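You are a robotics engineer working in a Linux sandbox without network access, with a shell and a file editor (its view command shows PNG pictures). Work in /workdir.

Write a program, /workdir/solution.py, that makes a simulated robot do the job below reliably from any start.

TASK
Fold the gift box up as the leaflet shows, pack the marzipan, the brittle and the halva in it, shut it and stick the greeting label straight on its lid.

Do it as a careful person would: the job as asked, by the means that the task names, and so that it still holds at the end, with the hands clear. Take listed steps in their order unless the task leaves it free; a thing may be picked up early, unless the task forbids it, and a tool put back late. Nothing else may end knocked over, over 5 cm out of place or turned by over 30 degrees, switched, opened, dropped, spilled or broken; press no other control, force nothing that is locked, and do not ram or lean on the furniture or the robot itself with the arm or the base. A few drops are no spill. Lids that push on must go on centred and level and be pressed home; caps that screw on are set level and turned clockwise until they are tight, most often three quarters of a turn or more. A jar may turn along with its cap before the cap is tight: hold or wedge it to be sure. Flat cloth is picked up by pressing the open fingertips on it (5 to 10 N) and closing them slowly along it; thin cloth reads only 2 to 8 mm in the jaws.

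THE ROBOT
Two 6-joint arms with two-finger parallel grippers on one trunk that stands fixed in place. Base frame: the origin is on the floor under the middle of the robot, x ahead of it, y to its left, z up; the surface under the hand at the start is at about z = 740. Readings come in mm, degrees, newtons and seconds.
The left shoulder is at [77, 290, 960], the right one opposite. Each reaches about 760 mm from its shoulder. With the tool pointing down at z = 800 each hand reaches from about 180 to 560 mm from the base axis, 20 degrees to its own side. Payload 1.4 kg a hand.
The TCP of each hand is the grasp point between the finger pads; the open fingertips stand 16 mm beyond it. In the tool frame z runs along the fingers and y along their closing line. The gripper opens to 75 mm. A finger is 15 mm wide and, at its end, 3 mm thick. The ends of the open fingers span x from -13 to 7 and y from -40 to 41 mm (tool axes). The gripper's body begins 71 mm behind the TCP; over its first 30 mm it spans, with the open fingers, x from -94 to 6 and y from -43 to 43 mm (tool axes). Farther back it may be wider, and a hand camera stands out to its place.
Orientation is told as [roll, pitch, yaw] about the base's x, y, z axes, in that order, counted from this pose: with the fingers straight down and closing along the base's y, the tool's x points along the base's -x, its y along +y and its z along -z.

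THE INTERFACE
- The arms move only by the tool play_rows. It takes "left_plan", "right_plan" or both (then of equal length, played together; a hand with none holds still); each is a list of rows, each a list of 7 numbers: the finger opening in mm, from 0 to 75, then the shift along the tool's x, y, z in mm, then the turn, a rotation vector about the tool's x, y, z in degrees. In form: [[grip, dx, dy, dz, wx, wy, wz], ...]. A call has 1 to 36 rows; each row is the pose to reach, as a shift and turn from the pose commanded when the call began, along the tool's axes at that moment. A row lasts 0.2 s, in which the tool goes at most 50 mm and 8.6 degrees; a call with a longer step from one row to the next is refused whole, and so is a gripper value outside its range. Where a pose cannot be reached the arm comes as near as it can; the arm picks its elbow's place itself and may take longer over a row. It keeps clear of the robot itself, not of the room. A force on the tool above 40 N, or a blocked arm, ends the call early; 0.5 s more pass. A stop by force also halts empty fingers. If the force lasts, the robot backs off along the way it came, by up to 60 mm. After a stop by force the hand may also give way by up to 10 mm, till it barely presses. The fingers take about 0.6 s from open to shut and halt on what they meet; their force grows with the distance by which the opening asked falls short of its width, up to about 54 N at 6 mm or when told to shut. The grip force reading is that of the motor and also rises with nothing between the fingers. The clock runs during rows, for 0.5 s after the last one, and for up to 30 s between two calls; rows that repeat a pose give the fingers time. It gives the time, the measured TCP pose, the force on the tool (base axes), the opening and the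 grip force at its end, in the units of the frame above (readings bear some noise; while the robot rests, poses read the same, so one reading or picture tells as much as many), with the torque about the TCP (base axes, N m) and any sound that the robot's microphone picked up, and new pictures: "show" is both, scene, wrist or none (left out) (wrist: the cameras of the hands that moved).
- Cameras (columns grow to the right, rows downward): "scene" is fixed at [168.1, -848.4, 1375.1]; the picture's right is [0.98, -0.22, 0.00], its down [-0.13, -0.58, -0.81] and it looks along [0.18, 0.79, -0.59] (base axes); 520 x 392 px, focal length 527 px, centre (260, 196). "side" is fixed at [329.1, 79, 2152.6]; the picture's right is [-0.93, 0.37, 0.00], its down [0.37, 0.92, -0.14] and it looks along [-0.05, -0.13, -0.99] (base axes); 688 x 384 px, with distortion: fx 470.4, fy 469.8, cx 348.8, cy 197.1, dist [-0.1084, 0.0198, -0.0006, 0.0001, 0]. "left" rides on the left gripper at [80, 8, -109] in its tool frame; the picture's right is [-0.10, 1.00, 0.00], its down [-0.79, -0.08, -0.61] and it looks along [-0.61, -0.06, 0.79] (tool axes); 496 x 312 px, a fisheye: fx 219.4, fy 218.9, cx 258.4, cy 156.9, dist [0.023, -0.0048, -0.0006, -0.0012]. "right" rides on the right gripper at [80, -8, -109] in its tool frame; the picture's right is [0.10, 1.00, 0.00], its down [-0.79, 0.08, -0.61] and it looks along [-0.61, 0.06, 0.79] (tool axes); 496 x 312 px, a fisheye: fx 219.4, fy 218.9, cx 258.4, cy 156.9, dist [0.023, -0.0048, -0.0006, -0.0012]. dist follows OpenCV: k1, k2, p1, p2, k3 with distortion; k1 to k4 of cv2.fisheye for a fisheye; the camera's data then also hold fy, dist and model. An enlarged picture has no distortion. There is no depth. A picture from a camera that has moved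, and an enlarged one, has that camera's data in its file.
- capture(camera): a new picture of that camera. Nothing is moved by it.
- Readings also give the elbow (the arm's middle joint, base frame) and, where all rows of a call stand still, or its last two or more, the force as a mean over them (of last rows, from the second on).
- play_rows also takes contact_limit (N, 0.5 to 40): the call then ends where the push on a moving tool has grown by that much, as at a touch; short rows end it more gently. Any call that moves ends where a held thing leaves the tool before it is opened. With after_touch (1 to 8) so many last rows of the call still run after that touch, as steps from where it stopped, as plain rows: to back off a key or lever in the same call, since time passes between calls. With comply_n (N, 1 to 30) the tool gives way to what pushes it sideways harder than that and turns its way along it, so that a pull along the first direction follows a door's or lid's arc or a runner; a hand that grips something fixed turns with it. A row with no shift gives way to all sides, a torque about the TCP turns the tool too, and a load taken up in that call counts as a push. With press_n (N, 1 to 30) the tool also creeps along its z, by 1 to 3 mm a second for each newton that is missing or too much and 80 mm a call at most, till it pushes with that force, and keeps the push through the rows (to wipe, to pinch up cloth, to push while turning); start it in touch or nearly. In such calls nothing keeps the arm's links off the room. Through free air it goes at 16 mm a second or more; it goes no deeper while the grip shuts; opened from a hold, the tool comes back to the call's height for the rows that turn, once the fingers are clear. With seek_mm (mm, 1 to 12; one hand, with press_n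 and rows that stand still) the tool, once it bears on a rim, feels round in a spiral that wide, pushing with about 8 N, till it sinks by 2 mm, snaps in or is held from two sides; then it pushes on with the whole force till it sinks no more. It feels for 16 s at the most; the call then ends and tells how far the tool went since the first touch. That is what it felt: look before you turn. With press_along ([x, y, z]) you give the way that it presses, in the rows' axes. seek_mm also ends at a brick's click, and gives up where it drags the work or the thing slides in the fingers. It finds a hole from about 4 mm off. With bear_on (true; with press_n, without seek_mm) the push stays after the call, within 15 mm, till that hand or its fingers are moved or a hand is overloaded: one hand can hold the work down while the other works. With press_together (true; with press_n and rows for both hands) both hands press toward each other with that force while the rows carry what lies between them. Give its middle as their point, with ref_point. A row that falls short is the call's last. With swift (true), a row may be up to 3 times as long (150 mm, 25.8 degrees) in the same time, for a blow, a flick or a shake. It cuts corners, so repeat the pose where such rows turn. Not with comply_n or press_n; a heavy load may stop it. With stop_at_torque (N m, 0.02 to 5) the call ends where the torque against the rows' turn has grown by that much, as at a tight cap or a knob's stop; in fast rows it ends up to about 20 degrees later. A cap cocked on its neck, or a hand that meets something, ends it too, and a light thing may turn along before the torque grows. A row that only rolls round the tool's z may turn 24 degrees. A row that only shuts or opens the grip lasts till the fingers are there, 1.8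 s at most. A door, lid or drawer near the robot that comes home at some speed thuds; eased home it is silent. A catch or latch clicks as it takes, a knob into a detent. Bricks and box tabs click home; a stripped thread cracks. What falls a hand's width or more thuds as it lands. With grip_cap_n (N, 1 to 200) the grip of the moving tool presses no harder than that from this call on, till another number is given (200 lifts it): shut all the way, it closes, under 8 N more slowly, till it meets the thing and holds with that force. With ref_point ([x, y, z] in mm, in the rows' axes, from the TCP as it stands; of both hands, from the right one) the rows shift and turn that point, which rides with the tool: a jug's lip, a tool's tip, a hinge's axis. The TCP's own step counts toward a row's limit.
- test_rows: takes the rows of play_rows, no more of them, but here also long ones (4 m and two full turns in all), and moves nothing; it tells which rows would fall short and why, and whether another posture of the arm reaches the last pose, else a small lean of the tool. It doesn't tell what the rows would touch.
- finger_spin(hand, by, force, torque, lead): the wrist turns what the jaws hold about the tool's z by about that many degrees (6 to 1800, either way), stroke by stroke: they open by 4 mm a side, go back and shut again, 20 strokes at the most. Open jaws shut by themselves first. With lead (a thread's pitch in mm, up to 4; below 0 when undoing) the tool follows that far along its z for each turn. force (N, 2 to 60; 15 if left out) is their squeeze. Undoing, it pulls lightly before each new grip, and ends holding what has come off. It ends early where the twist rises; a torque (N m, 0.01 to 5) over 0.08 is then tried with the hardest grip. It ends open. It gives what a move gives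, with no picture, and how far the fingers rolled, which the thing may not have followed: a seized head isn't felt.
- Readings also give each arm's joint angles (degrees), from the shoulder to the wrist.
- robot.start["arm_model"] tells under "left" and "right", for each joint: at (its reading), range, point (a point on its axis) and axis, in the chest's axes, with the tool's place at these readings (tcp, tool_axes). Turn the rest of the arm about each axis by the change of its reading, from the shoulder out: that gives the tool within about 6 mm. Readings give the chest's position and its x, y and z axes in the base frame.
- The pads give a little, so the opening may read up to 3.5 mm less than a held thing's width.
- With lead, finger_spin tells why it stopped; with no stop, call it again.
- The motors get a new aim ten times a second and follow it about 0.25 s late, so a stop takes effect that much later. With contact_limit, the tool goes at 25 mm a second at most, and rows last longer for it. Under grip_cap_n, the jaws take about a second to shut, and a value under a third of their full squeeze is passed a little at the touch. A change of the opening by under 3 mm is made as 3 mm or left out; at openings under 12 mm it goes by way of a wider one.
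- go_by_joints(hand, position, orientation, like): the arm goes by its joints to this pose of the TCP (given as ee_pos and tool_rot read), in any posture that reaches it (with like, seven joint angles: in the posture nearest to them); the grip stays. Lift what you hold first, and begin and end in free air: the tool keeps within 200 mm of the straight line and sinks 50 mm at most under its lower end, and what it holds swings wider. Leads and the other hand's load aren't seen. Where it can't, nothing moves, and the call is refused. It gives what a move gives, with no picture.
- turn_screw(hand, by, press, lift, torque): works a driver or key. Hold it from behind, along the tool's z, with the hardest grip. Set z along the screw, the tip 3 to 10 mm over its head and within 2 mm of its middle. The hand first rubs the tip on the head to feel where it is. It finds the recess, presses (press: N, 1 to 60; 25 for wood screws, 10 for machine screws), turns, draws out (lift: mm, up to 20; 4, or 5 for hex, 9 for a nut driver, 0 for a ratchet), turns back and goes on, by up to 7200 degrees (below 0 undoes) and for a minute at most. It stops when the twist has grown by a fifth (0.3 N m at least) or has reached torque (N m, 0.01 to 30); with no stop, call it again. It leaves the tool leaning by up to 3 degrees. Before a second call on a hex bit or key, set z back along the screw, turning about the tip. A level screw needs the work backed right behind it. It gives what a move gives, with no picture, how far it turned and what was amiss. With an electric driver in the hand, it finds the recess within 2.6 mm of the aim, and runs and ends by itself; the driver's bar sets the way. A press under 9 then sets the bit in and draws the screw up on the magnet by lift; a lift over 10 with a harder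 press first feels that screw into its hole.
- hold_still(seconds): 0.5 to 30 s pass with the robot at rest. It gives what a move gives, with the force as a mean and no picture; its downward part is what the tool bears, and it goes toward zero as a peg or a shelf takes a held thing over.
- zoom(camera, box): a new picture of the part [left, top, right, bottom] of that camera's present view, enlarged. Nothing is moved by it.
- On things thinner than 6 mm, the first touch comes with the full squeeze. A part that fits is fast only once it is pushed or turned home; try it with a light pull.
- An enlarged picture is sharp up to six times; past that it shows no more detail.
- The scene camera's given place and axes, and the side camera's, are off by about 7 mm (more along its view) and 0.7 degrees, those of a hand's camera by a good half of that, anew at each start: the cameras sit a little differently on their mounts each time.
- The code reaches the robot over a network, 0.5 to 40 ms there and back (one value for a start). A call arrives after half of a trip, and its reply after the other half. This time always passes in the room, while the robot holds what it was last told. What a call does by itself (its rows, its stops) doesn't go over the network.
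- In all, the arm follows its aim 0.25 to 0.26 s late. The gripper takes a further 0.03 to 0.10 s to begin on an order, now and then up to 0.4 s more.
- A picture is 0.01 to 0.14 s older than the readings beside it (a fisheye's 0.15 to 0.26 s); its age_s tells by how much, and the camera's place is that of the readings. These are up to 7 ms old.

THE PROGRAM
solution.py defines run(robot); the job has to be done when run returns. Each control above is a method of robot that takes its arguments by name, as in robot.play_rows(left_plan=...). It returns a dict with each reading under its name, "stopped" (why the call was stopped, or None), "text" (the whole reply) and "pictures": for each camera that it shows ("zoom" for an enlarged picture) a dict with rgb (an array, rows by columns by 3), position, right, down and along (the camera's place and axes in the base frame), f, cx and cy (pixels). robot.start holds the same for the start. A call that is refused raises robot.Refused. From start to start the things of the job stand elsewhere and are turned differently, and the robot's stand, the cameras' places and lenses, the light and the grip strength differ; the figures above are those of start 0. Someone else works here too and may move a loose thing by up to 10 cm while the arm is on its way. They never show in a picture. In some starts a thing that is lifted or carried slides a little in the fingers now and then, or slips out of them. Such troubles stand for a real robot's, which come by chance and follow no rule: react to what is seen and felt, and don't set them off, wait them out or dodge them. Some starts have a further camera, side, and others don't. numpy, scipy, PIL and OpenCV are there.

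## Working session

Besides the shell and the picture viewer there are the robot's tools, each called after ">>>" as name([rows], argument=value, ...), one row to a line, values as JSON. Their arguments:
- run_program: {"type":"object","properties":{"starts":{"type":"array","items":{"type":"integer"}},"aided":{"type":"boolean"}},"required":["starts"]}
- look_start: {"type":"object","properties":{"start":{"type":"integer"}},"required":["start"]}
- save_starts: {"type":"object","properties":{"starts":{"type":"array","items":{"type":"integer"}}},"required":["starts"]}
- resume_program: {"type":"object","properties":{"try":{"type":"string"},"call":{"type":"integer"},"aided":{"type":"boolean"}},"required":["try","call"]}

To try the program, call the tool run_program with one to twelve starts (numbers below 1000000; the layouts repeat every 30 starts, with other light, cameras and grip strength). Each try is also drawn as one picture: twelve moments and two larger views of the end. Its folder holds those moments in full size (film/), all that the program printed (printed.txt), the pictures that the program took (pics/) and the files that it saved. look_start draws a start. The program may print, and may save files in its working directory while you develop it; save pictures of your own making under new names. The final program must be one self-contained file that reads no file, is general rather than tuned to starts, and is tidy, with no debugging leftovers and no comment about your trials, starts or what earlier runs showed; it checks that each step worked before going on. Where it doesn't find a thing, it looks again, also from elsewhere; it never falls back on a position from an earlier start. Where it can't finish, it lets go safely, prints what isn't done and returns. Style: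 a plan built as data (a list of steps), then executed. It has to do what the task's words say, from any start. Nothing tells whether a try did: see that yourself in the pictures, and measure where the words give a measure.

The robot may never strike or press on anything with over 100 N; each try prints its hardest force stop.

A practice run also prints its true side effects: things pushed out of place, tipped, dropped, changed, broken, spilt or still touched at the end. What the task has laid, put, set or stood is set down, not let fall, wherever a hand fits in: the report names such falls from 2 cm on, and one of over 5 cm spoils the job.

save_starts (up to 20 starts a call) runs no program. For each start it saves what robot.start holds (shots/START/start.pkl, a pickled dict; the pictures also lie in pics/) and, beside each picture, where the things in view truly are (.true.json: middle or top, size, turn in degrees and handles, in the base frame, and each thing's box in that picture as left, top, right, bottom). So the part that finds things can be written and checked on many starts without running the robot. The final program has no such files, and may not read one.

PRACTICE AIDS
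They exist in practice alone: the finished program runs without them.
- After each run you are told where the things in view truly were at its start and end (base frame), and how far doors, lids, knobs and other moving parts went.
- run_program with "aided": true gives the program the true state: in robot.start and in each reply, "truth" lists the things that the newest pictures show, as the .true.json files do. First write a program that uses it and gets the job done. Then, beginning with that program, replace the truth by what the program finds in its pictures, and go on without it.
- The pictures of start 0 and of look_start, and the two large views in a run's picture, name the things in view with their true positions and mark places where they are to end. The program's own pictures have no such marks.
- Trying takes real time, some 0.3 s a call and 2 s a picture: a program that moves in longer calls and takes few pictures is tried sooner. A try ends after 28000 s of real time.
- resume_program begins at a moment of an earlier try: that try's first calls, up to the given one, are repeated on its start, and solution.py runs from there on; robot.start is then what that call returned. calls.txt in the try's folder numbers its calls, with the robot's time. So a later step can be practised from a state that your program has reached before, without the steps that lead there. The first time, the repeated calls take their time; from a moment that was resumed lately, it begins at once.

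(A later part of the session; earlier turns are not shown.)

>>> run_program(starts=[113,105,97,99,100,101,104,106,107,108], aided=true)

```text
start 113: the program ran to its end; ended at 412 s after 205 calls; force stops 0; side effects: eid box on the floor; picture: runs/198_start113/film.png
truly, at the start (base frame, mm): gift box middle [450.0, -157.0, 741.0], turned -101.0 degrees; marzipan middle [431.0, 278.0, 757.0], turned -125.0 degrees; gift box inside top [454.0, -157.0, 743.0], turned -101.0 degrees; brittle middle [502.0, 236.0, 756.0], turned -121.0 degrees; halva middle [572.0, 194.0, 757.0], turned -117.0 degrees; greeting label middle [526.0, -475.0, 815.0], turned -83.0 degrees; gift box front wall middle [359.0, -139.0, 741.0], turned to 0.0 degrees (shut 90.0, open 0.0); gift box right front ear middle [337.0, -259.0, 741.0], turned to -0.0 degrees (shut 90.0, open 0.0); gift box right outer wall middle [426.0, -284.0, 741.0], turned to 0.0 degrees (shut 90.0, open 0.0); gift box right wall top middle [419.0, -318.0, 741.0], turned to 0.0 degrees (shut 90.0, open 0.0); gift box right inner wall middle [412.0, -352.0, 741.0], turned to 0.0 degrees (shut 90.0, open 0.0); gift box left front ear middle [384.0, -19.0, 741.0], turned to -0.0 degrees (shut 90.0, open 0.0); gift box back wall middle [542.0, -174.0, 741.0], turned to -0.0 degrees (shut 90.0, open 0.0); gift box right back ear middle [517.0, -294.0, 741.0], turned to 0.0 degrees (shut 90.0, open 0.0); gift box left outer wall middle [475.0, -29.0, 741.0], turned to 0.0 degrees (shut 90.0, open 0.0); gift box left wall top middle [482.0, 5.0, 741.0], turned to 0.0 degrees (shut 90.0, open 0.0)
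truly, at the end (base frame, mm): gift box middle [447.0, -281.0, 20.0], turned 83.0 degrees; marzipan middle [431.0, 278.0, 757.0], turned -125.0 degrees; brittle middle [502.0, 236.0, 756.0], turned -121.0 degrees; halva middle [572.0, 194.0, 757.0], turned -117.0 degrees; greeting label middle [526.0, -475.0, 815.0], turned -83.0 degrees; sweets board middle [502.0, 236.0, 744.0], turned -121.0 degrees; label feeder middle [566.0, -470.0, 777.0], turned -83.0 degrees
truly, parts that move: gift box front wall turns from 90 (shut) to 0 (open) degrees: 0 at the start, -0.3 to 0.3 on the way, -0.3 at the end; gift box right front ear turns from 90 (shut) to 0 (open) degrees: -0 at the start, -1.5 to 1.5 on the way, -1.5 at the end; gift box right outer wall turns from 90 (shut) to 0 (open) degrees: 0 at the start, 0 to 3.2 on the way, 0.6 at the end; gift box right wall top turns from 90 (shut) to 0 (open) degrees: 0 at the start, 0 to 3.4 on the way, 1.2 at the end; gift box right inner wall turns from 90 (shut) to 0 (open) degrees: 0 at the start, 0 to 0.8 on the way, 0.8 at the end; gift box left front ear turns from 90 (shut) to 0 (open) degrees: -0 at the start, -0 to 0.3 on the way, 0.3 at the end; gift box back wall turns from 90 (shut) to 0 (open) degrees: -0 at the start, -0 to 138.2 on the way, 62.3 at the end; gift box right back ear turns from 90 (shut) to 0 (open) degrees: 0 at the start, -4.3 to 58.7 on the way, 5.6 at the end
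GIVEUP fold the front wall up 205 label -102,183,74,-166,0 84,-553,16,62,0 8,-520,14,66,0 -66,-487,16,70,0 ['7lift_front@98', '9lift_front@128', '11lift_front@158', '13lift_front@188']

start 105: the program ran to its end; ended at 967 s after 430 calls; force stops 1, the hardest at 40 N; side effects: none; picture: runs/198_start105/film.png
truly, at the start (base frame, mm): gift box middle [315.0, -141.0, 741.0], turned -86.0 degrees; marzipan middle [399.0, 208.0, 757.0], turned 31.0 degrees; gift box inside top [319.0, -141.0, 743.0], turned -86.0 degrees; brittle middle [352.0, 276.0, 756.0], turned 35.0 degrees; halva middle [305.0, 343.0, 757.0], turned 39.0 degrees; greeting label middle [422.0, -417.0, 815.0], turned -112.0 degrees; gift box back wall middle [408.0, -135.0, 741.0], turned to -0.0 degrees (shut 90.0, open 0.0); gift box right outer wall middle [324.0, -271.0, 741.0], turned to 0.0 degrees (shut 90.0, open 0.0); gift box right back ear middle [415.0, -257.0, 741.0], turned to 0.0 degrees (shut 90.0, open 0.0); gift box left inner wall middle [301.0, 57.0, 741.0], turned to 0.0 degrees (shut 90.0, open 0.0); gift box right wall top middle [326.0, -306.0, 741.0], turned to 0.0 degrees (shut 90.0, open 0.0); gift box front wall middle [222.0, -148.0, 741.0], turned to 0.0 degrees (shut 90.0, open 0.0); gift box left wall top middle [304.0, 23.0, 741.0], turned to 0.0 degrees (shut 90.0, open 0.0); gift box right front ear middle [232.0, -270.0, 741.0], turned to -0.0 degrees (shut 90.0, open 0.0); gift box lid middle [499.0, -129.0, 741.0], turned to -0.0 degrees (shut 90.0, open 0.0); gift box right inner wall middle [328.0, -340.0, 741.0], turned to 0.0 degrees (shut 90.0, open 0.0)
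truly, at the end (base frame, mm): gift box middle [379.0, -17.0, 741.0], turned -82.0 degrees; marzipan middle [372.0, 40.0, 752.0], turned 7.0 degrees; gift box inside top [383.0, -17.0, 743.0], turned -82.0 degrees; brittle middle [389.0, -69.0, 751.0], turned 8.0 degrees; halva middle [377.0, -10.0, 752.0], turned 9.0 degrees; greeting label middle [378.0, -18.0, 804.0], turned -82.0 degrees; gift box left wall top middle [365.0, 77.0, 805.0], turned to 89.2 degrees (shut 90.0, open 0.0); gift box right wall top middle [392.0, -112.0, 805.0], turned to 87.4 degrees (shut 90.0, open 0.0); gift box left front ear middle [331.0, 72.0, 772.0], turned to 89.5 degrees (shut 90.0, open 0.0); gift box left outer wall middle [365.0, 80.0, 773.0], turned to 89.6 degrees (shut 90.0, open 0.0); gift box left lid wing middle [367.0, 68.0, 779.0], turned to 92.7 degrees (shut 90.0, open 0.0); gift box left inner wall middle [366.0, 73.0, 774.0], turned to 90.2 degrees (shut 90.0, open 0.0); gift box right front ear middle [358.0, -116.0, 772.0], turned to 89.5 degrees (shut 90.0, open 0.0); gift box right outer wall middle [392.0, -115.0, 773.0], turned to 89.6 degrees (shut 90.0, open 0.0); gift box right lid wing middle [391.0, -101.0, 779.0], turned to 95.8 degrees (shut 90.0, open 0.0); gift box right inner wall middle [391.0, -108.0, 774.0], turned to 91.9 degrees (shut 90.0, open 0.0)
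truly, parts that move: gift box back wall turns from 90 (shut) to 0 (open) degrees: -0 at the start, -0 to 137.7 on the way, 90.8 at the end; gift box right outer wall turns from 90 (shut) to 0 (open) degrees: 0 at the start, 0 to 90.4 on the way, 89.6 at the end; gift box right back ear turns from 90 (shut) to 0 (open) degrees: 0 at the start, -0.6 to 147.6 on the way, 89.6 at the end; gift box left inner wall turns from 90 (shut) to 0 (open) degrees: 0 at the start, -0.1 to 96.2 on the way, 90.2 at the end; gift box right wall top turns from 90 (shut) to 0 (open) degrees: 0 at the start, 0 to 94.8 on the way, 87.4 at the end; gift box front wall turns from 90 (shut) to 0 (open) degrees: 0 at the start, 0 to 148.8 on the way, 89.4 at the end; gift box left wall top turns from 90 (shut) to 0 (open) degrees: 0 at the start, 0 to 97.4 on the way, 89.2 at the end; gift box right front ear turns from 90 (shut) to 0 (open) degrees: -0 at the start, -36.5 to 146.1 on the way, 89.5 at the end
DONE 430 label 1,-1,62,-0,2 3,57,10,-1,0 4,-53,10,-0,0 1,7,10,1,0 []

start 97: the program ran to its end; ended at 1071 s after 470 calls; force stops 0; side effects: none; picture: runs/198_start97/film.png
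truly, at the start (base frame, mm): gift box middle [317.0, -31.0, 741.0], turned -97.0 degrees; marzipan middle [570.0, 432.0, 757.0], turned 165.0 degrees; gift box inside top [321.0, -31.0, 743.0], turned -97.0 degrees; brittle middle [555.0, 351.0, 756.0], turned 169.0 degrees; halva middle [539.0, 271.0, 757.0], turned 173.0 degrees; greeting label middle [469.0, -362.0, 815.0], turned -106.0 degrees; gift box right outer wall middle [301.0, -160.0, 741.0], turned to 0.0 degrees (shut 90.0, open 0.0); gift box back wall middle [410.0, -43.0, 741.0], turned to -0.0 degrees (shut 90.0, open 0.0); gift box right back ear middle [393.0, -164.0, 741.0], turned to 0.0 degrees (shut 90.0, open 0.0); gift box front wall middle [225.0, -19.0, 741.0], turned to 0.0 degrees (shut 90.0, open 0.0); gift box right wall top middle [296.0, -194.0, 741.0], turned to 0.0 degrees (shut 90.0, open 0.0); gift box right front ear middle [211.0, -140.0, 741.0], turned to -0.0 degrees (shut 90.0, open 0.0); gift box right inner wall middle [292.0, -228.0, 741.0], turned to 0.0 degrees (shut 90.0, open 0.0); gift box left outer wall middle [334.0, 98.0, 741.0], turned to 0.0 degrees (shut 90.0, open 0.0); gift box lid middle [500.0, -55.0, 741.0], turned to -0.0 degrees (shut 90.0, open 0.0); gift box right lid wing middle [487.0, -164.0, 741.0], turned to 0.0 degrees (shut 90.0, open 0.0)
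truly, at the end (base frame, mm): gift box middle [387.0, -20.0, 741.0], turned -89.0 degrees; marzipan middle [391.0, 36.0, 752.0], turned 177.0 degrees; gift box inside top [391.0, -20.0, 743.0], turned -89.0 degrees; brittle middle [387.0, -79.0, 751.0], turned 179.0 degrees; halva middle [385.0, -16.0, 752.0], turned -180.0 degrees; greeting label middle [388.0, -20.0, 804.0], turned -90.0 degrees; gift box left wall top middle [386.0, 75.0, 805.0], turned to 89.6 degrees (shut 90.0, open 0.0); gift box right wall top middle [388.0, -115.0, 805.0], turned to 86.2 degrees (shut 90.0, open 0.0); gift box left front ear middle [352.0, 75.0, 772.0], turned to 89.5 degrees (shut 90.0, open 0.0); gift box left outer wall middle [386.0, 78.0, 773.0], turned to 89.6 degrees (shut 90.0, open 0.0); gift box left lid wing middle [387.0, 64.0, 779.0], turned to 97.9 degrees (shut 90.0, open 0.0); gift box right lid wing middle [389.0, -107.0, 779.0], turned to 89.1 degrees (shut 90.0, open 0.0); gift box right outer wall middle [388.0, -119.0, 773.0], turned to 89.6 degrees (shut 90.0, open 0.0); gift box right front ear middle [354.0, -116.0, 772.0], turned to 89.5 degrees (shut 90.0, open 0.0); gift box left inner wall middle [386.0, 71.0, 774.0], turned to 89.7 degrees (shut 90.0, open 0.0); gift box right inner wall middle [388.0, -111.0, 774.0], turned to 93.1 degrees (shut 90.0, open 0.0)
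truly, parts that move: gift box right outer wall turns from 90 (shut) to 0 (open) degrees: 0 at the start, -0.2 to 90.4 on the way, 89.6 at the end; gift box back wall turns from 90 (shut) to 0 (open) degrees: -0 at the start, -0 to 138.4 on the way, 90.8 at the end; gift box right back ear turns from 90 (shut) to 0 (open) degrees: 0 at the start, -3.6 to 147.2 on the way, 89.6 at the end; gift box front wall turns from 90 (shut) to 0 (open) degrees: 0 at the start, 0 to 150.2 on the way, 89.3 at the end; gift box right wall top turns from 90 (shut) to 0 (open) degrees: 0 at the start, 0 to 97.4 on the way, 86.2 at the end; gift box right front ear turns from 90 (shut) to 0 (open) degrees: -0 at the start, -41.7 to 150.9 on the way, 89.5 at the end; gift box right inner wall turns from 90 (shut) to 0 (open) degrees: 0 at the start, -0.7 to 109.9 on the way, 93.1 at the end; gift box left outer wall turns from 90 (shut) to 0 (open) degrees: 0 at the start, 0 to 90.4 on the way, 89.6 at the end
DONE 470 label 2,0,62,-1,2 5,56,10,176,0 0,-59,10,178,0 -1,4,10,179,0 ['51stick_label@403', '54stick_label@430']

start 99: the program ran to its end; ended at 984 s after 430 calls; force stops 0; side effects: none; picture: runs/198_start99/film.png
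truly, at the start (base frame, mm): gift box middle [295.0, -152.0, 741.0], turned -67.0 degrees; marzipan middle [382.0, 201.0, 757.0], turned 37.0 degrees; gift box inside top [299.0, -150.0, 743.0], turned -67.0 degrees; brittle middle [328.0, 263.0, 756.0], turned 41.0 degrees; halva middle [275.0, 325.0, 757.0], turned 45.0 degrees; greeting label middle [431.0, -374.0, 815.0], turned -119.0 degrees; gift box left back ear middle [333.0, -3.0, 741.0], turned to 0.0 degrees (shut 90.0, open 0.0); gift box left inner wall middle [218.0, 32.0, 741.0], turned to 0.0 degrees (shut 90.0, open 0.0); gift box back wall middle [381.0, -116.0, 741.0], turned to -0.0 degrees (shut 90.0, open 0.0); gift box left wall top middle [232.0, 1.0, 741.0], turned to 0.0 degrees (shut 90.0, open 0.0); gift box front wall middle [210.0, -187.0, 741.0], turned to 0.0 degrees (shut 90.0, open 0.0); sweets board middle [328.0, 263.0, 744.0], turned 41.0 degrees; gift box left lid wing middle [424.0, 22.0, 741.0], turned to 0.0 degrees (shut 90.0, open 0.0); gift box left outer wall middle [245.0, -32.0, 741.0], turned to 0.0 degrees (shut 90.0, open 0.0); gift box right outer wall middle [345.0, -271.0, 741.0], turned to 0.0 degrees (shut 90.0, open 0.0); gift box left front ear middle [163.0, -74.0, 741.0], turned to -0.0 degrees (shut 90.0, open 0.0)
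truly, at the end (base frame, mm): gift box middle [380.0, -19.0, 741.0], turned -85.0 degrees; marzipan middle [375.0, 32.0, 752.0], turned 5.0 degrees; gift box inside top [384.0, -18.0, 743.0], turned -85.0 degrees; brittle middle [383.0, -68.0, 751.0], turned 8.0 degrees; halva middle [376.0, -9.0, 752.0], turned 5.0 degrees; greeting label middle [378.0, -14.0, 804.0], turned -85.0 degrees; gift box left wall top middle [371.0, 76.0, 805.0], turned to 84.0 degrees (shut 90.0, open 0.0); gift box right wall top middle [388.0, -114.0, 805.0], turned to 86.6 degrees (shut 90.0, open 0.0); gift box left lid wing middle [372.0, 68.0, 779.0], turned to 89.8 degrees (shut 90.0, open 0.0); gift box left outer wall middle [371.0, 79.0, 773.0], turned to 89.6 degrees (shut 90.0, open 0.0); gift box right outer wall middle [389.0, -117.0, 773.0], turned to 89.6 degrees (shut 90.0, open 0.0); gift box right lid wing middle [388.0, -104.0, 779.0], turned to 92.9 degrees (shut 90.0, open 0.0); gift box left inner wall middle [371.0, 72.0, 774.0], turned to 95.3 degrees (shut 90.0, open 0.0); gift box right inner wall middle [388.0, -110.0, 774.0], turned to 92.7 degrees (shut 90.0, open 0.0); gift box left back ear middle [404.0, 79.0, 771.0], turned to 89.6 degrees (shut 90.0, open 0.0); gift box lid middle [380.0, -19.0, 802.0], turned to 91.1 degrees (shut 90.0, open 0.0)
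truly, parts that move: gift box left back ear turns from 90 (shut) to 0 (open) degrees: 0 at the start, -2.4 to 143 on the way, 89.6 at the end; gift box left inner wall turns from 90 (shut) to 0 (open) degrees: 0 at the start, 0 to 97.5 on the way, 95.3 at the end; gift box back wall turns from 90 (shut) to 0 (open) degrees: -0 at the start, -0 to 137.7 on the way, 91.1 at the end; gift box left wall top turns from 90 (shut) to 0 (open) degrees: 0 at the start, -0.7 to 98.9 on the way, 84 at the end; gift box front wall turns from 90 (shut) to 0 (open) degrees: 0 at the start, -0.1 to 147.7 on the way, 89.3 at the end; gift box left lid wing turns from 90 (shut) to 0 (open) degrees: 0 at the start, -1.5 to 152.2 on the way, 89.8 at the end; gift box left outer wall turns from 90 (shut) to 0 (open) degrees: 0 at the start, -2 to 90.4 on the way, 89.6 at the end; gift box right outer wall turns from 90 (shut) to 0 (open) degrees: 0 at the start, 0 to 90.5 on the way, 89.6 at the end
DONE 430 label 0,5,62,-0,2 1,51,10,-0,0 0,-49,10,3,0 -1,10,10,-0,0 []

start 100: the program ran to its end; ended at 999 s after 438 calls; force stops 0; side effects: none; picture: runs/198_start100/film.png
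truly, at the start (base frame, mm): gift box middle [279.0, -105.0, 741.0], turned -87.0 degrees; marzipan middle [251.0, 321.0, 757.0], turned -135.0 degrees; gift box inside top [283.0, -105.0, 743.0], turned -87.0 degrees; brittle middle [313.0, 266.0, 756.0], turned -131.0 degrees; halva middle [374.0, 212.0, 757.0], turned -127.0 degrees; greeting label middle [416.0, -462.0, 815.0], turned -74.0 degrees; gift box left inner wall middle [268.0, 94.0, 741.0], turned to 0.0 degrees (shut 90.0, open 0.0); gift box back wall middle [372.0, -100.0, 741.0], turned to -0.0 degrees (shut 90.0, open 0.0); gift box left wall top middle [270.0, 59.0, 741.0], turned to 0.0 degrees (shut 90.0, open 0.0); gift box right outer wall middle [287.0, -235.0, 741.0], turned to 0.0 degrees (shut 90.0, open 0.0); gift box right back ear middle [378.0, -222.0, 741.0], turned to 0.0 degrees (shut 90.0, open 0.0); gift box left outer wall middle [272.0, 25.0, 741.0], turned to 0.0 degrees (shut 90.0, open 0.0); gift box front wall middle [187.0, -111.0, 741.0], turned to -0.0 degrees (shut 90.0, open 0.0); gift box left back ear middle [364.0, 22.0, 741.0], turned to 0.0 degrees (shut 90.0, open 0.0); gift box right wall top middle [289.0, -270.0, 741.0], turned to 0.0 degrees (shut 90.0, open 0.0); sweets board middle [313.0, 266.0, 744.0], turned -131.0 degrees
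truly, at the end (base frame, mm): gift box middle [382.0, -27.0, 741.0], turned -84.0 degrees; marzipan middle [377.0, 33.0, 752.0], turned -177.0 degrees; gift box inside top [386.0, -27.0, 743.0], turned -84.0 degrees; brittle middle [388.0, -76.0, 751.0], turned -172.0 degrees; greeting label middle [383.0, -28.0, 804.0], turned -85.0 degrees; gift box left wall top middle [372.0, 67.0, 805.0], turned to 86.8 degrees (shut 90.0, open 0.0); gift box right wall top middle [392.0, -122.0, 805.0], turned to 84.1 degrees (shut 90.0, open 0.0); gift box left front ear middle [338.0, 64.0, 772.0], turned to 89.5 degrees (shut 90.0, open 0.0); gift box left lid wing middle [373.0, 59.0, 779.0], turned to 91.0 degrees (shut 90.0, open 0.0); gift box left outer wall middle [372.0, 71.0, 773.0], turned to 89.6 degrees (shut 90.0, open 0.0); gift box left inner wall middle [372.0, 64.0, 774.0], turned to 92.5 degrees (shut 90.0, open 0.0); gift box right front ear middle [358.0, -125.0, 772.0], turned to 89.5 degrees (shut 90.0, open 0.0); gift box right outer wall middle [392.0, -125.0, 773.0], turned to 89.6 degrees (shut 90.0, open 0.0); gift box right lid wing middle [391.0, -112.0, 779.0], turned to 93.8 degrees (shut 90.0, open 0.0); gift box right inner wall middle [391.0, -118.0, 774.0], turned to 95.2 degrees (shut 90.0, open 0.0); gift box left back ear middle [405.0, 71.0, 771.0], turned to 89.6 degrees (shut 90.0, open 0.0)
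truly, parts that move: gift box left inner wall turns from 90 (shut) to 0 (open) degrees: 0 at the start, 0 to 108.6 on the way, 92.5 at the end; gift box back wall turns from 90 (shut) to 0 (open) degrees: -0 at the start, -0.1 to 138.1 on the way, 91 at the end; gift box left wall top turns from 90 (shut) to 0 (open) degrees: 0 at the start, 0 to 98.6 on the way, 86.8 at the end; gift box right outer wall turns from 90 (shut) to 0 (open) degrees: 0 at the start, 0 to 90.4 on the way, 89.6 at the end; gift box right back ear turns from 90 (shut) to 0 (open) degrees: 0 at the start, -0.1 to 147.4 on the way, 89.6 at the end; gift box left outer wall turns from 90 (shut) to 0 (open) degrees: 0 at the start, -0.2 to 90.4 on the way, 89.6 at the end; gift box front wall turns from 90 (shut) to 0 (open) degrees: -0 at the start, -0.2 to 149.1 on the way, 89.4 at the end; gift box left back ear turns from 90 (shut) to 0 (open) degrees: 0 at the start, -2.8 to 145.8 on the way, 89.6 at the end
DONE 438 label 3,-1,62,-1,2 3,60,10,177,0 3,-49,10,-178,0 2,9,10,-180,0 []

start 101: the program ran to its end; ended at 975 s after 419 calls; force stops 0; side effects: none; picture: runs/198_start101/film.png
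truly, at the start (base frame, mm): gift box middle [276.0, -7.0, 741.0], turned -69.0 degrees; marzipan middle [462.0, 385.0, 757.0], turned 94.0 degrees; gift box inside top [279.0, -6.0, 743.0], turned -69.0 degrees; brittle middle [381.0, 374.0, 756.0], turned 98.0 degrees; halva middle [300.0, 362.0, 757.0], turned 102.0 degrees; greeting label middle [389.0, -301.0, 815.0], turned -114.0 degrees; label feeder middle [426.0, -318.0, 777.0], turned -114.0 degrees; sweets board middle [381.0, 374.0, 744.0], turned 98.0 degrees; gift box right inner wall middle [346.0, -193.0, 741.0], turned to 0.0 degrees (shut 90.0, open 0.0); gift box left lid wing middle [410.0, 162.0, 741.0], turned to 0.0 degrees (shut 90.0, open 0.0); gift box left back ear middle [318.0, 140.0, 741.0], turned to 0.0 degrees (shut 90.0, open 0.0); gift box left inner wall middle [205.0, 179.0, 741.0], turned to 0.0 degrees (shut 90.0, open 0.0); gift box right wall top middle [334.0, -161.0, 741.0], turned to 0.0 degrees (shut 90.0, open 0.0); gift box left wall top middle [217.0, 147.0, 741.0], turned to 0.0 degrees (shut 90.0, open 0.0); gift box right front ear middle [233.0, -154.0, 741.0], turned to -0.0 degrees (shut 90.0, open 0.0); gift box left outer wall middle [229.0, 114.0, 741.0], turned to 0.0 degrees (shut 90.0, open 0.0)
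truly, at the end (base frame, mm): gift box middle [378.0, -27.0, 741.0], turned -84.0 degrees; marzipan middle [373.0, 29.0, 752.0], turned 5.0 degrees; gift box inside top [382.0, -27.0, 743.0], turned -84.0 degrees; brittle middle [386.0, -81.0, 751.0], turned -174.0 degrees; halva middle [378.0, -23.0, 752.0], turned 5.0 degrees; greeting label middle [378.0, -30.0, 804.0], turned -84.0 degrees; gift box left wall top middle [368.0, 68.0, 805.0], turned to 89.6 degrees (shut 90.0, open 0.0); gift box right wall top middle [388.0, -122.0, 805.0], turned to 88.9 degrees (shut 90.0, open 0.0); gift box left front ear middle [334.0, 64.0, 772.0], turned to 89.5 degrees (shut 90.0, open 0.0); gift box left outer wall middle [368.0, 71.0, 773.0], turned to 89.6 degrees (shut 90.0, open 0.0); gift box left lid wing middle [370.0, 59.0, 779.0], turned to 91.4 degrees (shut 90.0, open 0.0); gift box left inner wall middle [369.0, 64.0, 774.0], turned to 89.8 degrees (shut 90.0, open 0.0); gift box right front ear middle [354.0, -125.0, 772.0], turned to 89.5 degrees (shut 90.0, open 0.0); gift box right outer wall middle [389.0, -125.0, 773.0], turned to 89.6 degrees (shut 90.0, open 0.0); gift box right lid wing middle [388.0, -111.0, 779.0], turned to 95.8 degrees (shut 90.0, open 0.0); gift box right inner wall middle [388.0, -118.0, 774.0], turned to 90.5 degrees (shut 90.0, open 0.0)
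truly, parts that move: gift box right inner wall turns from 90 (shut) to 0 (open) degrees: 0 at the start, -1.4 to 92.3 on the way, 90.5 at the end; gift box left lid wing turns from 90 (shut) to 0 (open) degrees: 0 at the start, -0.4 to 154.8 on the way, 91.4 at the end; gift box left back ear turns from 90 (shut) to 0 (open) degrees: 0 at the start, 0 to 153.3 on the way, 89.6 at the end; gift box left inner wall turns from 90 (shut) to 0 (open) degrees: 0 at the start, 0 to 103.8 on the way, 89.8 at the end; gift box right wall top turns from 90 (shut) to 0 (open) degrees: 0 at the start, 0 to 97.9 on the way, 88.9 at the end; gift box left wall top turns from 90 (shut) to 0 (open) degrees: 0 at the start, 0 to 98.7 on the way, 89.6 at the end; gift box right front ear turns from 90 (shut) to 0 (open) degrees: -0 at the start, -31.6 to 149.7 on the way, 89.5 at the end; gift box left outer wall turns from 90 (shut) to 0 (open) degrees: 0 at the start, -0.2 to 90.4 on the way, 89.6 at the end
DONE 419 label 0,-3,62,-0,2 2,56,10,-1,0 3,-54,10,180,0 1,4,10,-1,0 []

start 104: the program ran to its end; ended at 1005 s after 435 calls; force stops 1, the hardest at 40 N; side effects: none; picture: runs/198_start104/film.png
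truly, at the start (base frame, mm): gift box middle [282.0, 16.0, 741.0], turned -84.0 degrees; marzipan middle [546.0, 367.0, 757.0], turned 127.0 degrees; gift box inside top [286.0, 17.0, 743.0], turned -84.0 degrees; brittle middle [484.0, 313.0, 756.0], turned 131.0 degrees; halva middle [423.0, 259.0, 757.0], turned 135.0 degrees; greeting label middle [376.0, -433.0, 815.0], turned -75.0 degrees; gift box right outer wall middle [296.0, -113.0, 741.0], turned to 0.0 degrees (shut 90.0, open 0.0); gift box right back ear middle [386.0, -96.0, 741.0], turned to 0.0 degrees (shut 90.0, open 0.0); gift box right wall top middle [299.0, -148.0, 741.0], turned to 0.0 degrees (shut 90.0, open 0.0); gift box right inner wall middle [303.0, -182.0, 741.0], turned to 0.0 degrees (shut 90.0, open 0.0); gift box left inner wall middle [261.0, 214.0, 741.0], turned to 0.0 degrees (shut 90.0, open 0.0); gift box back wall middle [374.0, 26.0, 741.0], turned to -0.0 degrees (shut 90.0, open 0.0); gift box left wall top middle [264.0, 180.0, 741.0], turned to 0.0 degrees (shut 90.0, open 0.0); gift box right front ear middle [204.0, -115.0, 741.0], turned to -0.0 degrees (shut 90.0, open 0.0); gift box left outer wall middle [268.0, 145.0, 741.0], turned to 0.0 degrees (shut 90.0, open 0.0); gift box left back ear middle [360.0, 148.0, 741.0], turned to 0.0 degrees (shut 90.0, open 0.0)
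truly, at the end (base frame, mm): gift box middle [381.0, -17.0, 741.0], turned -87.0 degrees; marzipan middle [383.0, 40.0, 752.0], turned -179.0 degrees; brittle middle [385.0, -72.0, 751.0], turned -180.0 degrees; halva middle [384.0, -12.0, 752.0], turned -177.0 degrees; greeting label middle [377.0, -21.0, 804.0], turned -88.0 degrees; gift box left wall top middle [375.0, 78.0, 805.0], turned to 88.7 degrees (shut 90.0, open 0.0); gift box right wall top middle [386.0, -112.0, 805.0], turned to 87.6 degrees (shut 90.0, open 0.0); gift box left front ear middle [341.0, 76.0, 772.0], turned to 89.5 degrees (shut 90.0, open 0.0); gift box left lid wing middle [377.0, 69.0, 779.0], turned to 92.9 degrees (shut 90.0, open 0.0); gift box left outer wall middle [375.0, 82.0, 773.0], turned to 89.6 degrees (shut 90.0, open 0.0); gift box left inner wall middle [376.0, 74.0, 774.0], turned to 90.7 degrees (shut 90.0, open 0.0); gift box right outer wall middle [386.0, -115.0, 773.0], turned to 89.6 degrees (shut 90.0, open 0.0); gift box right front ear middle [352.0, -114.0, 772.0], turned to 89.5 degrees (shut 90.0, open 0.0); gift box right lid wing middle [386.0, -102.0, 779.0], turned to 92.8 degrees (shut 90.0, open 0.0); gift box right inner wall middle [386.0, -108.0, 774.0], turned to 91.8 degrees (shut 90.0, open 0.0); gift box left back ear middle [409.0, 80.0, 771.0], turned to 89.6 degrees (shut 90.0, open 0.0)
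truly, parts that move: gift box right outer wall turns from 90 (shut) to 0 (open) degrees: 0 at the start, -0.1 to 90.4 on the way, 89.6 at the end; gift box right back ear turns from 90 (shut) to 0 (open) degrees: 0 at the start, 0 to 144.6 on the way, 89.6 at the end; gift box right wall top turns from 90 (shut) to 0 (open) degrees: 0 at the start, 0 to 90.7 on the way, 87.6 at the end; gift box right inner wall turns from 90 (shut) to 0 (open) degrees: 0 at the start, 0 to 109.8 on the way, 91.8 at the end; gift box left inner wall turns from 90 (shut) to 0 (open) degrees: 0 at the start, -2 to 109.6 on the way, 90.7 at the end; gift box back wall turns from 90 (shut) to 0 (open) degrees: -0 at the start, -0 to 139.2 on the way, 90.8 at the end; gift box left wall top turns from 90 (shut) to 0 (open) degrees: 0 at the start, 0 to 98.8 on the way, 88.7 at the end; gift box right front ear turns from 90 (shut) to 0 (open) degrees: -0 at the start, -26.9 to 143.9 on the way, 89.5 at the end
DONE 435 label -2,-4,62,-1,2 7,57,10,178,0 3,-55,10,177,0 5,5,10,-180,0 []

start 106: the program ran to its end; ended at 986 s after 438 calls; force stops 0; side effects: none; picture: runs/198_start106/film.png
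truly, at the start (base frame, mm): gift box middle [360.0, -109.0, 741.0], turned -98.0 degrees; marzipan middle [457.0, 222.0, 757.0], turned -10.0 degrees; gift box inside top [364.0, -110.0, 743.0], turned -98.0 degrees; brittle middle [465.0, 304.0, 756.0], turned -6.0 degrees; halva middle [473.0, 386.0, 757.0], turned -2.0 degrees; greeting label middle [468.0, -413.0, 815.0], turned -117.0 degrees; gift box front wall middle [268.0, -97.0, 741.0], turned to 0.0 degrees (shut 90.0, open 0.0); gift box left front ear middle [285.0, 24.0, 741.0], turned to -0.0 degrees (shut 90.0, open 0.0); gift box left outer wall middle [377.0, 19.0, 741.0], turned to 0.0 degrees (shut 90.0, open 0.0); gift box back wall middle [452.0, -122.0, 741.0], turned to -0.0 degrees (shut 90.0, open 0.0); gift box left inner wall middle [387.0, 88.0, 741.0], turned to 0.0 degrees (shut 90.0, open 0.0); gift box right front ear middle [252.0, -218.0, 741.0], turned to -0.0 degrees (shut 90.0, open 0.0); gift box right outer wall middle [342.0, -238.0, 741.0], turned to 0.0 degrees (shut 90.0, open 0.0); gift box left wall top middle [382.0, 54.0, 741.0], turned to 0.0 degrees (shut 90.0, open 0.0); gift box left back ear middle [467.0, 0.0, 741.0], turned to 0.0 degrees (shut 90.0, open 0.0); gift box right wall top middle [337.0, -273.0, 741.0], turned to 0.0 degrees (shut 90.0, open 0.0)
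truly, at the end (base frame, mm): gift box middle [385.0, -26.0, 741.0], turned -84.0 degrees; marzipan middle [383.0, 31.0, 752.0], turned 5.0 degrees; gift box inside top [389.0, -26.0, 743.0], turned -84.0 degrees; brittle middle [395.0, -77.0, 751.0], turned 5.0 degrees; halva middle [383.0, -19.0, 752.0], turned 5.0 degrees; greeting label middle [383.0, -26.0, 804.0], turned -84.0 degrees; gift box left wall top middle [375.0, 69.0, 805.0], turned to 87.8 degrees (shut 90.0, open 0.0); gift box right wall top middle [396.0, -121.0, 805.0], turned to 89.8 degrees (shut 90.0, open 0.0); gift box left front ear middle [341.0, 65.0, 772.0], turned to 89.5 degrees (shut 90.0, open 0.0); gift box left outer wall middle [375.0, 72.0, 773.0], turned to 89.6 degrees (shut 90.0, open 0.0); gift box left lid wing middle [377.0, 59.0, 779.0], turned to 93.1 degrees (shut 90.0, open 0.0); gift box left inner wall middle [376.0, 65.0, 774.0], turned to 91.5 degrees (shut 90.0, open 0.0); gift box right outer wall middle [396.0, -124.0, 773.0], turned to 89.6 degrees (shut 90.0, open 0.0); gift box right front ear middle [361.0, -124.0, 772.0], turned to 89.5 degrees (shut 90.0, open 0.0); gift box right lid wing middle [395.0, -109.0, 779.0], turned to 98.5 degrees (shut 90.0, open 0.0); gift box right inner wall middle [395.0, -117.0, 774.0], turned to 89.6 degrees (shut 90.0, open 0.0)
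truly, parts that move: gift box front wall turns from 90 (shut) to 0 (open) degrees: 0 at the start, -0.1 to 147.6 on the way, 89.4 at the end; gift box left front ear turns from 90 (shut) to 0 (open) degrees: -0 at the start, -31.5 to 138.8 on the way, 89.5 at the end; gift box left outer wall turns from 90 (shut) to 0 (open) degrees: 0 at the start, -0.2 to 90.4 on the way, 89.6 at the end; gift box back wall turns from 90 (shut) to 0 (open) degrees: -0 at the start, -0.1 to 139.2 on the way, 90.8 at the end; gift box left inner wall turns from 90 (shut) to 0 (open) degrees: 0 at the start, 0 to 108.6 on the way, 91.5 at the end; gift box right front ear turns from 90 (shut) to 0 (open) degrees: -0 at the start, -30.6 to 148.2 on the way, 89.5 at the end; gift box right outer wall turns from 90 (shut) to 0 (open) degrees: 0 at the start, 0 to 90.4 on the way, 89.6 at the end; gift box left wall top turns from 90 (shut) to 0 (open) degrees: 0 at the start, 0 to 96.3 on the way, 87.8 at the end
DONE 438 label -1,0,62,-0,2 5,57,10,-1,0 5,-52,10,-1,0 -0,7,10,-1,0 []

start 107: the program ran to its end; ended at 974 s after 432 calls; force stops 0; side effects: none; picture: runs/198_start107/film.png
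truly, at the start (base frame, mm): gift box middle [317.0, 89.0, 741.0], turned -98.0 degrees; marzipan middle [505.0, 296.0, 757.0], turned 37.0 degrees; gift box inside top [321.0, 88.0, 743.0], turned -98.0 degrees; brittle middle [451.0, 358.0, 756.0], turned 41.0 degrees; halva middle [397.0, 420.0, 757.0], turned 45.0 degrees; greeting label middle [489.0, -292.0, 815.0], turned -121.0 degrees; gift box right outer wall middle [299.0, -40.0, 741.0], turned to 0.0 degrees (shut 90.0, open 0.0); gift box left inner wall middle [346.0, 286.0, 741.0], turned to 0.0 degrees (shut 90.0, open 0.0); gift box right front ear middle [209.0, -19.0, 741.0], turned to -0.0 degrees (shut 90.0, open 0.0); sweets board middle [451.0, 358.0, 744.0], turned 41.0 degrees; gift box right wall top middle [294.0, -75.0, 741.0], turned to 0.0 degrees (shut 90.0, open 0.0); gift box left wall top middle [341.0, 252.0, 741.0], turned to 0.0 degrees (shut 90.0, open 0.0); gift box front wall middle [226.0, 102.0, 741.0], turned to 0.0 degrees (shut 90.0, open 0.0); gift box right inner wall middle [289.0, -109.0, 741.0], turned to 0.0 degrees (shut 90.0, open 0.0); gift box left outer wall middle [336.0, 217.0, 741.0], turned to 0.0 degrees (shut 90.0, open 0.0); gift box right back ear middle [391.0, -46.0, 741.0], turned to 0.0 degrees (shut 90.0, open 0.0)
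truly, at the end (base frame, mm): gift box middle [382.0, -29.0, 741.0], turned -83.0 degrees; marzipan middle [377.0, 30.0, 752.0], turned 4.0 degrees; brittle middle [390.0, -77.0, 751.0], turned 6.0 degrees; halva middle [382.0, -23.0, 752.0], turned 7.0 degrees; greeting label middle [380.0, -25.0, 804.0], turned -84.0 degrees; gift box left wall top middle [371.0, 66.0, 805.0], turned to 88.5 degrees (shut 90.0, open 0.0); gift box right wall top middle [392.0, -123.0, 805.0], turned to 89.8 degrees (shut 90.0, open 0.0); gift box left front ear middle [337.0, 62.0, 772.0], turned to 89.5 degrees (shut 90.0, open 0.0); gift box left outer wall middle [371.0, 69.0, 773.0], turned to 89.6 degrees (shut 90.0, open 0.0); gift box left lid wing middle [373.0, 54.0, 779.0], turned to 99.4 degrees (shut 90.0, open 0.0); gift box left inner wall middle [371.0, 62.0, 774.0], turned to 90.9 degrees (shut 90.0, open 0.0); gift box right outer wall middle [393.0, -126.0, 773.0], turned to 89.6 degrees (shut 90.0, open 0.0); gift box right front ear middle [358.0, -127.0, 772.0], turned to 89.5 degrees (shut 90.0, open 0.0); gift box right lid wing middle [392.0, -113.0, 779.0], turned to 95.4 degrees (shut 90.0, open 0.0); gift box right inner wall middle [392.0, -119.0, 774.0], turned to 89.5 degrees (shut 90.0, open 0.0); gift box left back ear middle [404.0, 70.0, 771.0], turned to 89.6 degrees (shut 90.0, open 0.0)
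truly, parts that move: gift box right outer wall turns from 90 (shut) to 0 (open) degrees: 0 at the start, -0.3 to 90.4 on the way, 89.6 at the end; gift box left inner wall turns from 90 (shut) to 0 (open) degrees: 0 at the start, 0 to 110.7 on the way, 90.9 at the end; gift box right front ear turns from 90 (shut) to 0 (open) degrees: -0 at the start, -58.1 to 148 on the way, 89.5 at the end; gift box right wall top turns from 90 (shut) to 0 (open) degrees: 0 at the start, 0 to 98.7 on the way, 89.8 at the end; gift box left wall top turns from 90 (shut) to 0 (open) degrees: 0 at the start, 0 to 98.7 on the way, 88.5 at the end; gift box front wall turns from 90 (shut) to 0 (open) degrees: 0 at the start, 0 to 154.8 on the way, 89.4 at the end; gift box right inner wall turns from 90 (shut) to 0 (open) degrees: 0 at the start, 0 to 98 on the way, 89.5 at the end; gift box left outer wall turns from 90 (shut) to 0 (open) degrees: 0 at the start, 0 to 90.4 on the way, 89.6 at the end
DONE 432 label 0,3,62,-0,2 3,58,10,-2,0 4,-50,10,-0,0 2,5,10,1,0 []

start 108: the program ran to its end; ended at 999 s after 432 calls; force stops 0; side effects: none; picture: runs/198_start108/film.png
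truly, at the start (base frame, mm): gift box middle [345.0, -86.0, 741.0], turned -72.0 degrees; marzipan middle [502.0, 339.0, 757.0], turned 96.0 degrees; gift box inside top [348.0, -84.0, 743.0], turned -72.0 degrees; brittle middle [421.0, 325.0, 756.0], turned 100.0 degrees; halva middle [340.0, 312.0, 757.0], turned 104.0 degrees; greeting label middle [434.0, -405.0, 815.0], turned -100.0 degrees; gift box left inner wall middle [282.0, 103.0, 741.0], turned to 0.0 degrees (shut 90.0, open 0.0); gift box left wall top middle [293.0, 71.0, 741.0], turned to 0.0 degrees (shut 90.0, open 0.0); gift box left back ear middle [393.0, 59.0, 741.0], turned to 0.0 degrees (shut 90.0, open 0.0); sweets board middle [421.0, 325.0, 744.0], turned 100.0 degrees; gift box left outer wall middle [304.0, 38.0, 741.0], turned to 0.0 degrees (shut 90.0, open 0.0); gift box front wall middle [256.0, -115.0, 741.0], turned to 0.0 degrees (shut 90.0, open 0.0); gift box left lid wing middle [486.0, 77.0, 741.0], turned to 0.0 degrees (shut 90.0, open 0.0); gift box left front ear middle [219.0, 2.0, 741.0], turned to -0.0 degrees (shut 90.0, open 0.0); gift box right front ear middle [296.0, -231.0, 741.0], turned to -0.0 degrees (shut 90.0, open 0.0); gift box right outer wall middle [385.0, -209.0, 741.0], turned to 0.0 degrees (shut 90.0, open 0.0)
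truly, at the end (base frame, mm): gift box middle [391.0, -18.0, 741.0], turned -82.0 degrees; marzipan middle [385.0, 39.0, 752.0], turned 8.0 degrees; gift box inside top [395.0, -17.0, 743.0], turned -82.0 degrees; brittle middle [401.0, -67.0, 751.0], turned -172.0 degrees; halva middle [392.0, -10.0, 752.0], turned 9.0 degrees; greeting label middle [390.0, -15.0, 804.0], turned -82.0 degrees; gift box left wall top middle [377.0, 76.0, 805.0], turned to 83.2 degrees (shut 90.0, open 0.0); gift box right wall top middle [404.0, -112.0, 805.0], turned to 90.4 degrees (shut 90.0, open 0.0); gift box left front ear middle [343.0, 72.0, 772.0], turned to 89.5 degrees (shut 90.0, open 0.0); gift box left lid wing middle [379.0, 68.0, 779.0], turned to 91.9 degrees (shut 90.0, open 0.0); gift box left outer wall middle [377.0, 80.0, 773.0], turned to 89.6 degrees (shut 90.0, open 0.0); gift box right outer wall middle [405.0, -115.0, 773.0], turned to 89.6 degrees (shut 90.0, open 0.0); gift box right front ear middle [370.0, -117.0, 772.0], turned to 89.5 degrees (shut 90.0, open 0.0); gift box right lid wing middle [403.0, -102.0, 779.0], turned to 93.5 degrees (shut 90.0, open 0.0); gift box left inner wall middle [378.0, 73.0, 774.0], turned to 96.1 degrees (shut 90.0, open 0.0); gift box right inner wall middle [404.0, -108.0, 773.0], turned to 89.0 degrees (shut 90.0, open 0.0)
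truly, parts that move: gift box left inner wall turns from 90 (shut) to 0 (open) degrees: 0 at the start, 0 to 97.5 on the way, 96.1 at the end; gift box left wall top turns from 90 (shut) to 0 (open) degrees: 0 at the start, 0 to 98.8 on the way, 83.2 at the end; gift box left back ear turns from 90 (shut) to 0 (open) degrees: 0 at the start, -2.9 to 145.1 on the way, 89.6 at the end; gift box left outer wall turns from 90 (shut) to 0 (open) degrees: 0 at the start, -0.1 to 90.4 on the way, 89.6 at the end; gift box front wall turns from 90 (shut) to 0 (open) degrees: 0 at the start, 0 to 147.3 on the way, 89.4 at the end; gift box left lid wing turns from 90 (shut) to 0 (open) degrees: 0 at the start, 0 to 155.8 on the way, 91.9 at the end; gift box left front ear turns from 90 (shut) to 0 (open) degrees: -0 at the start, -30 to 144.8 on the way, 89.5 at the end; gift box right front ear turns from 90 (shut) to 0 (open) degrees: -0 at the start, -29.1 to 149.8 on the way, 89.5 at the end
DONE 432 label 1,3,62,-0,2 4,57,10,-0,0 5,-50,10,180,0 4,8,10,1,0 ['51stick_label@389']
```

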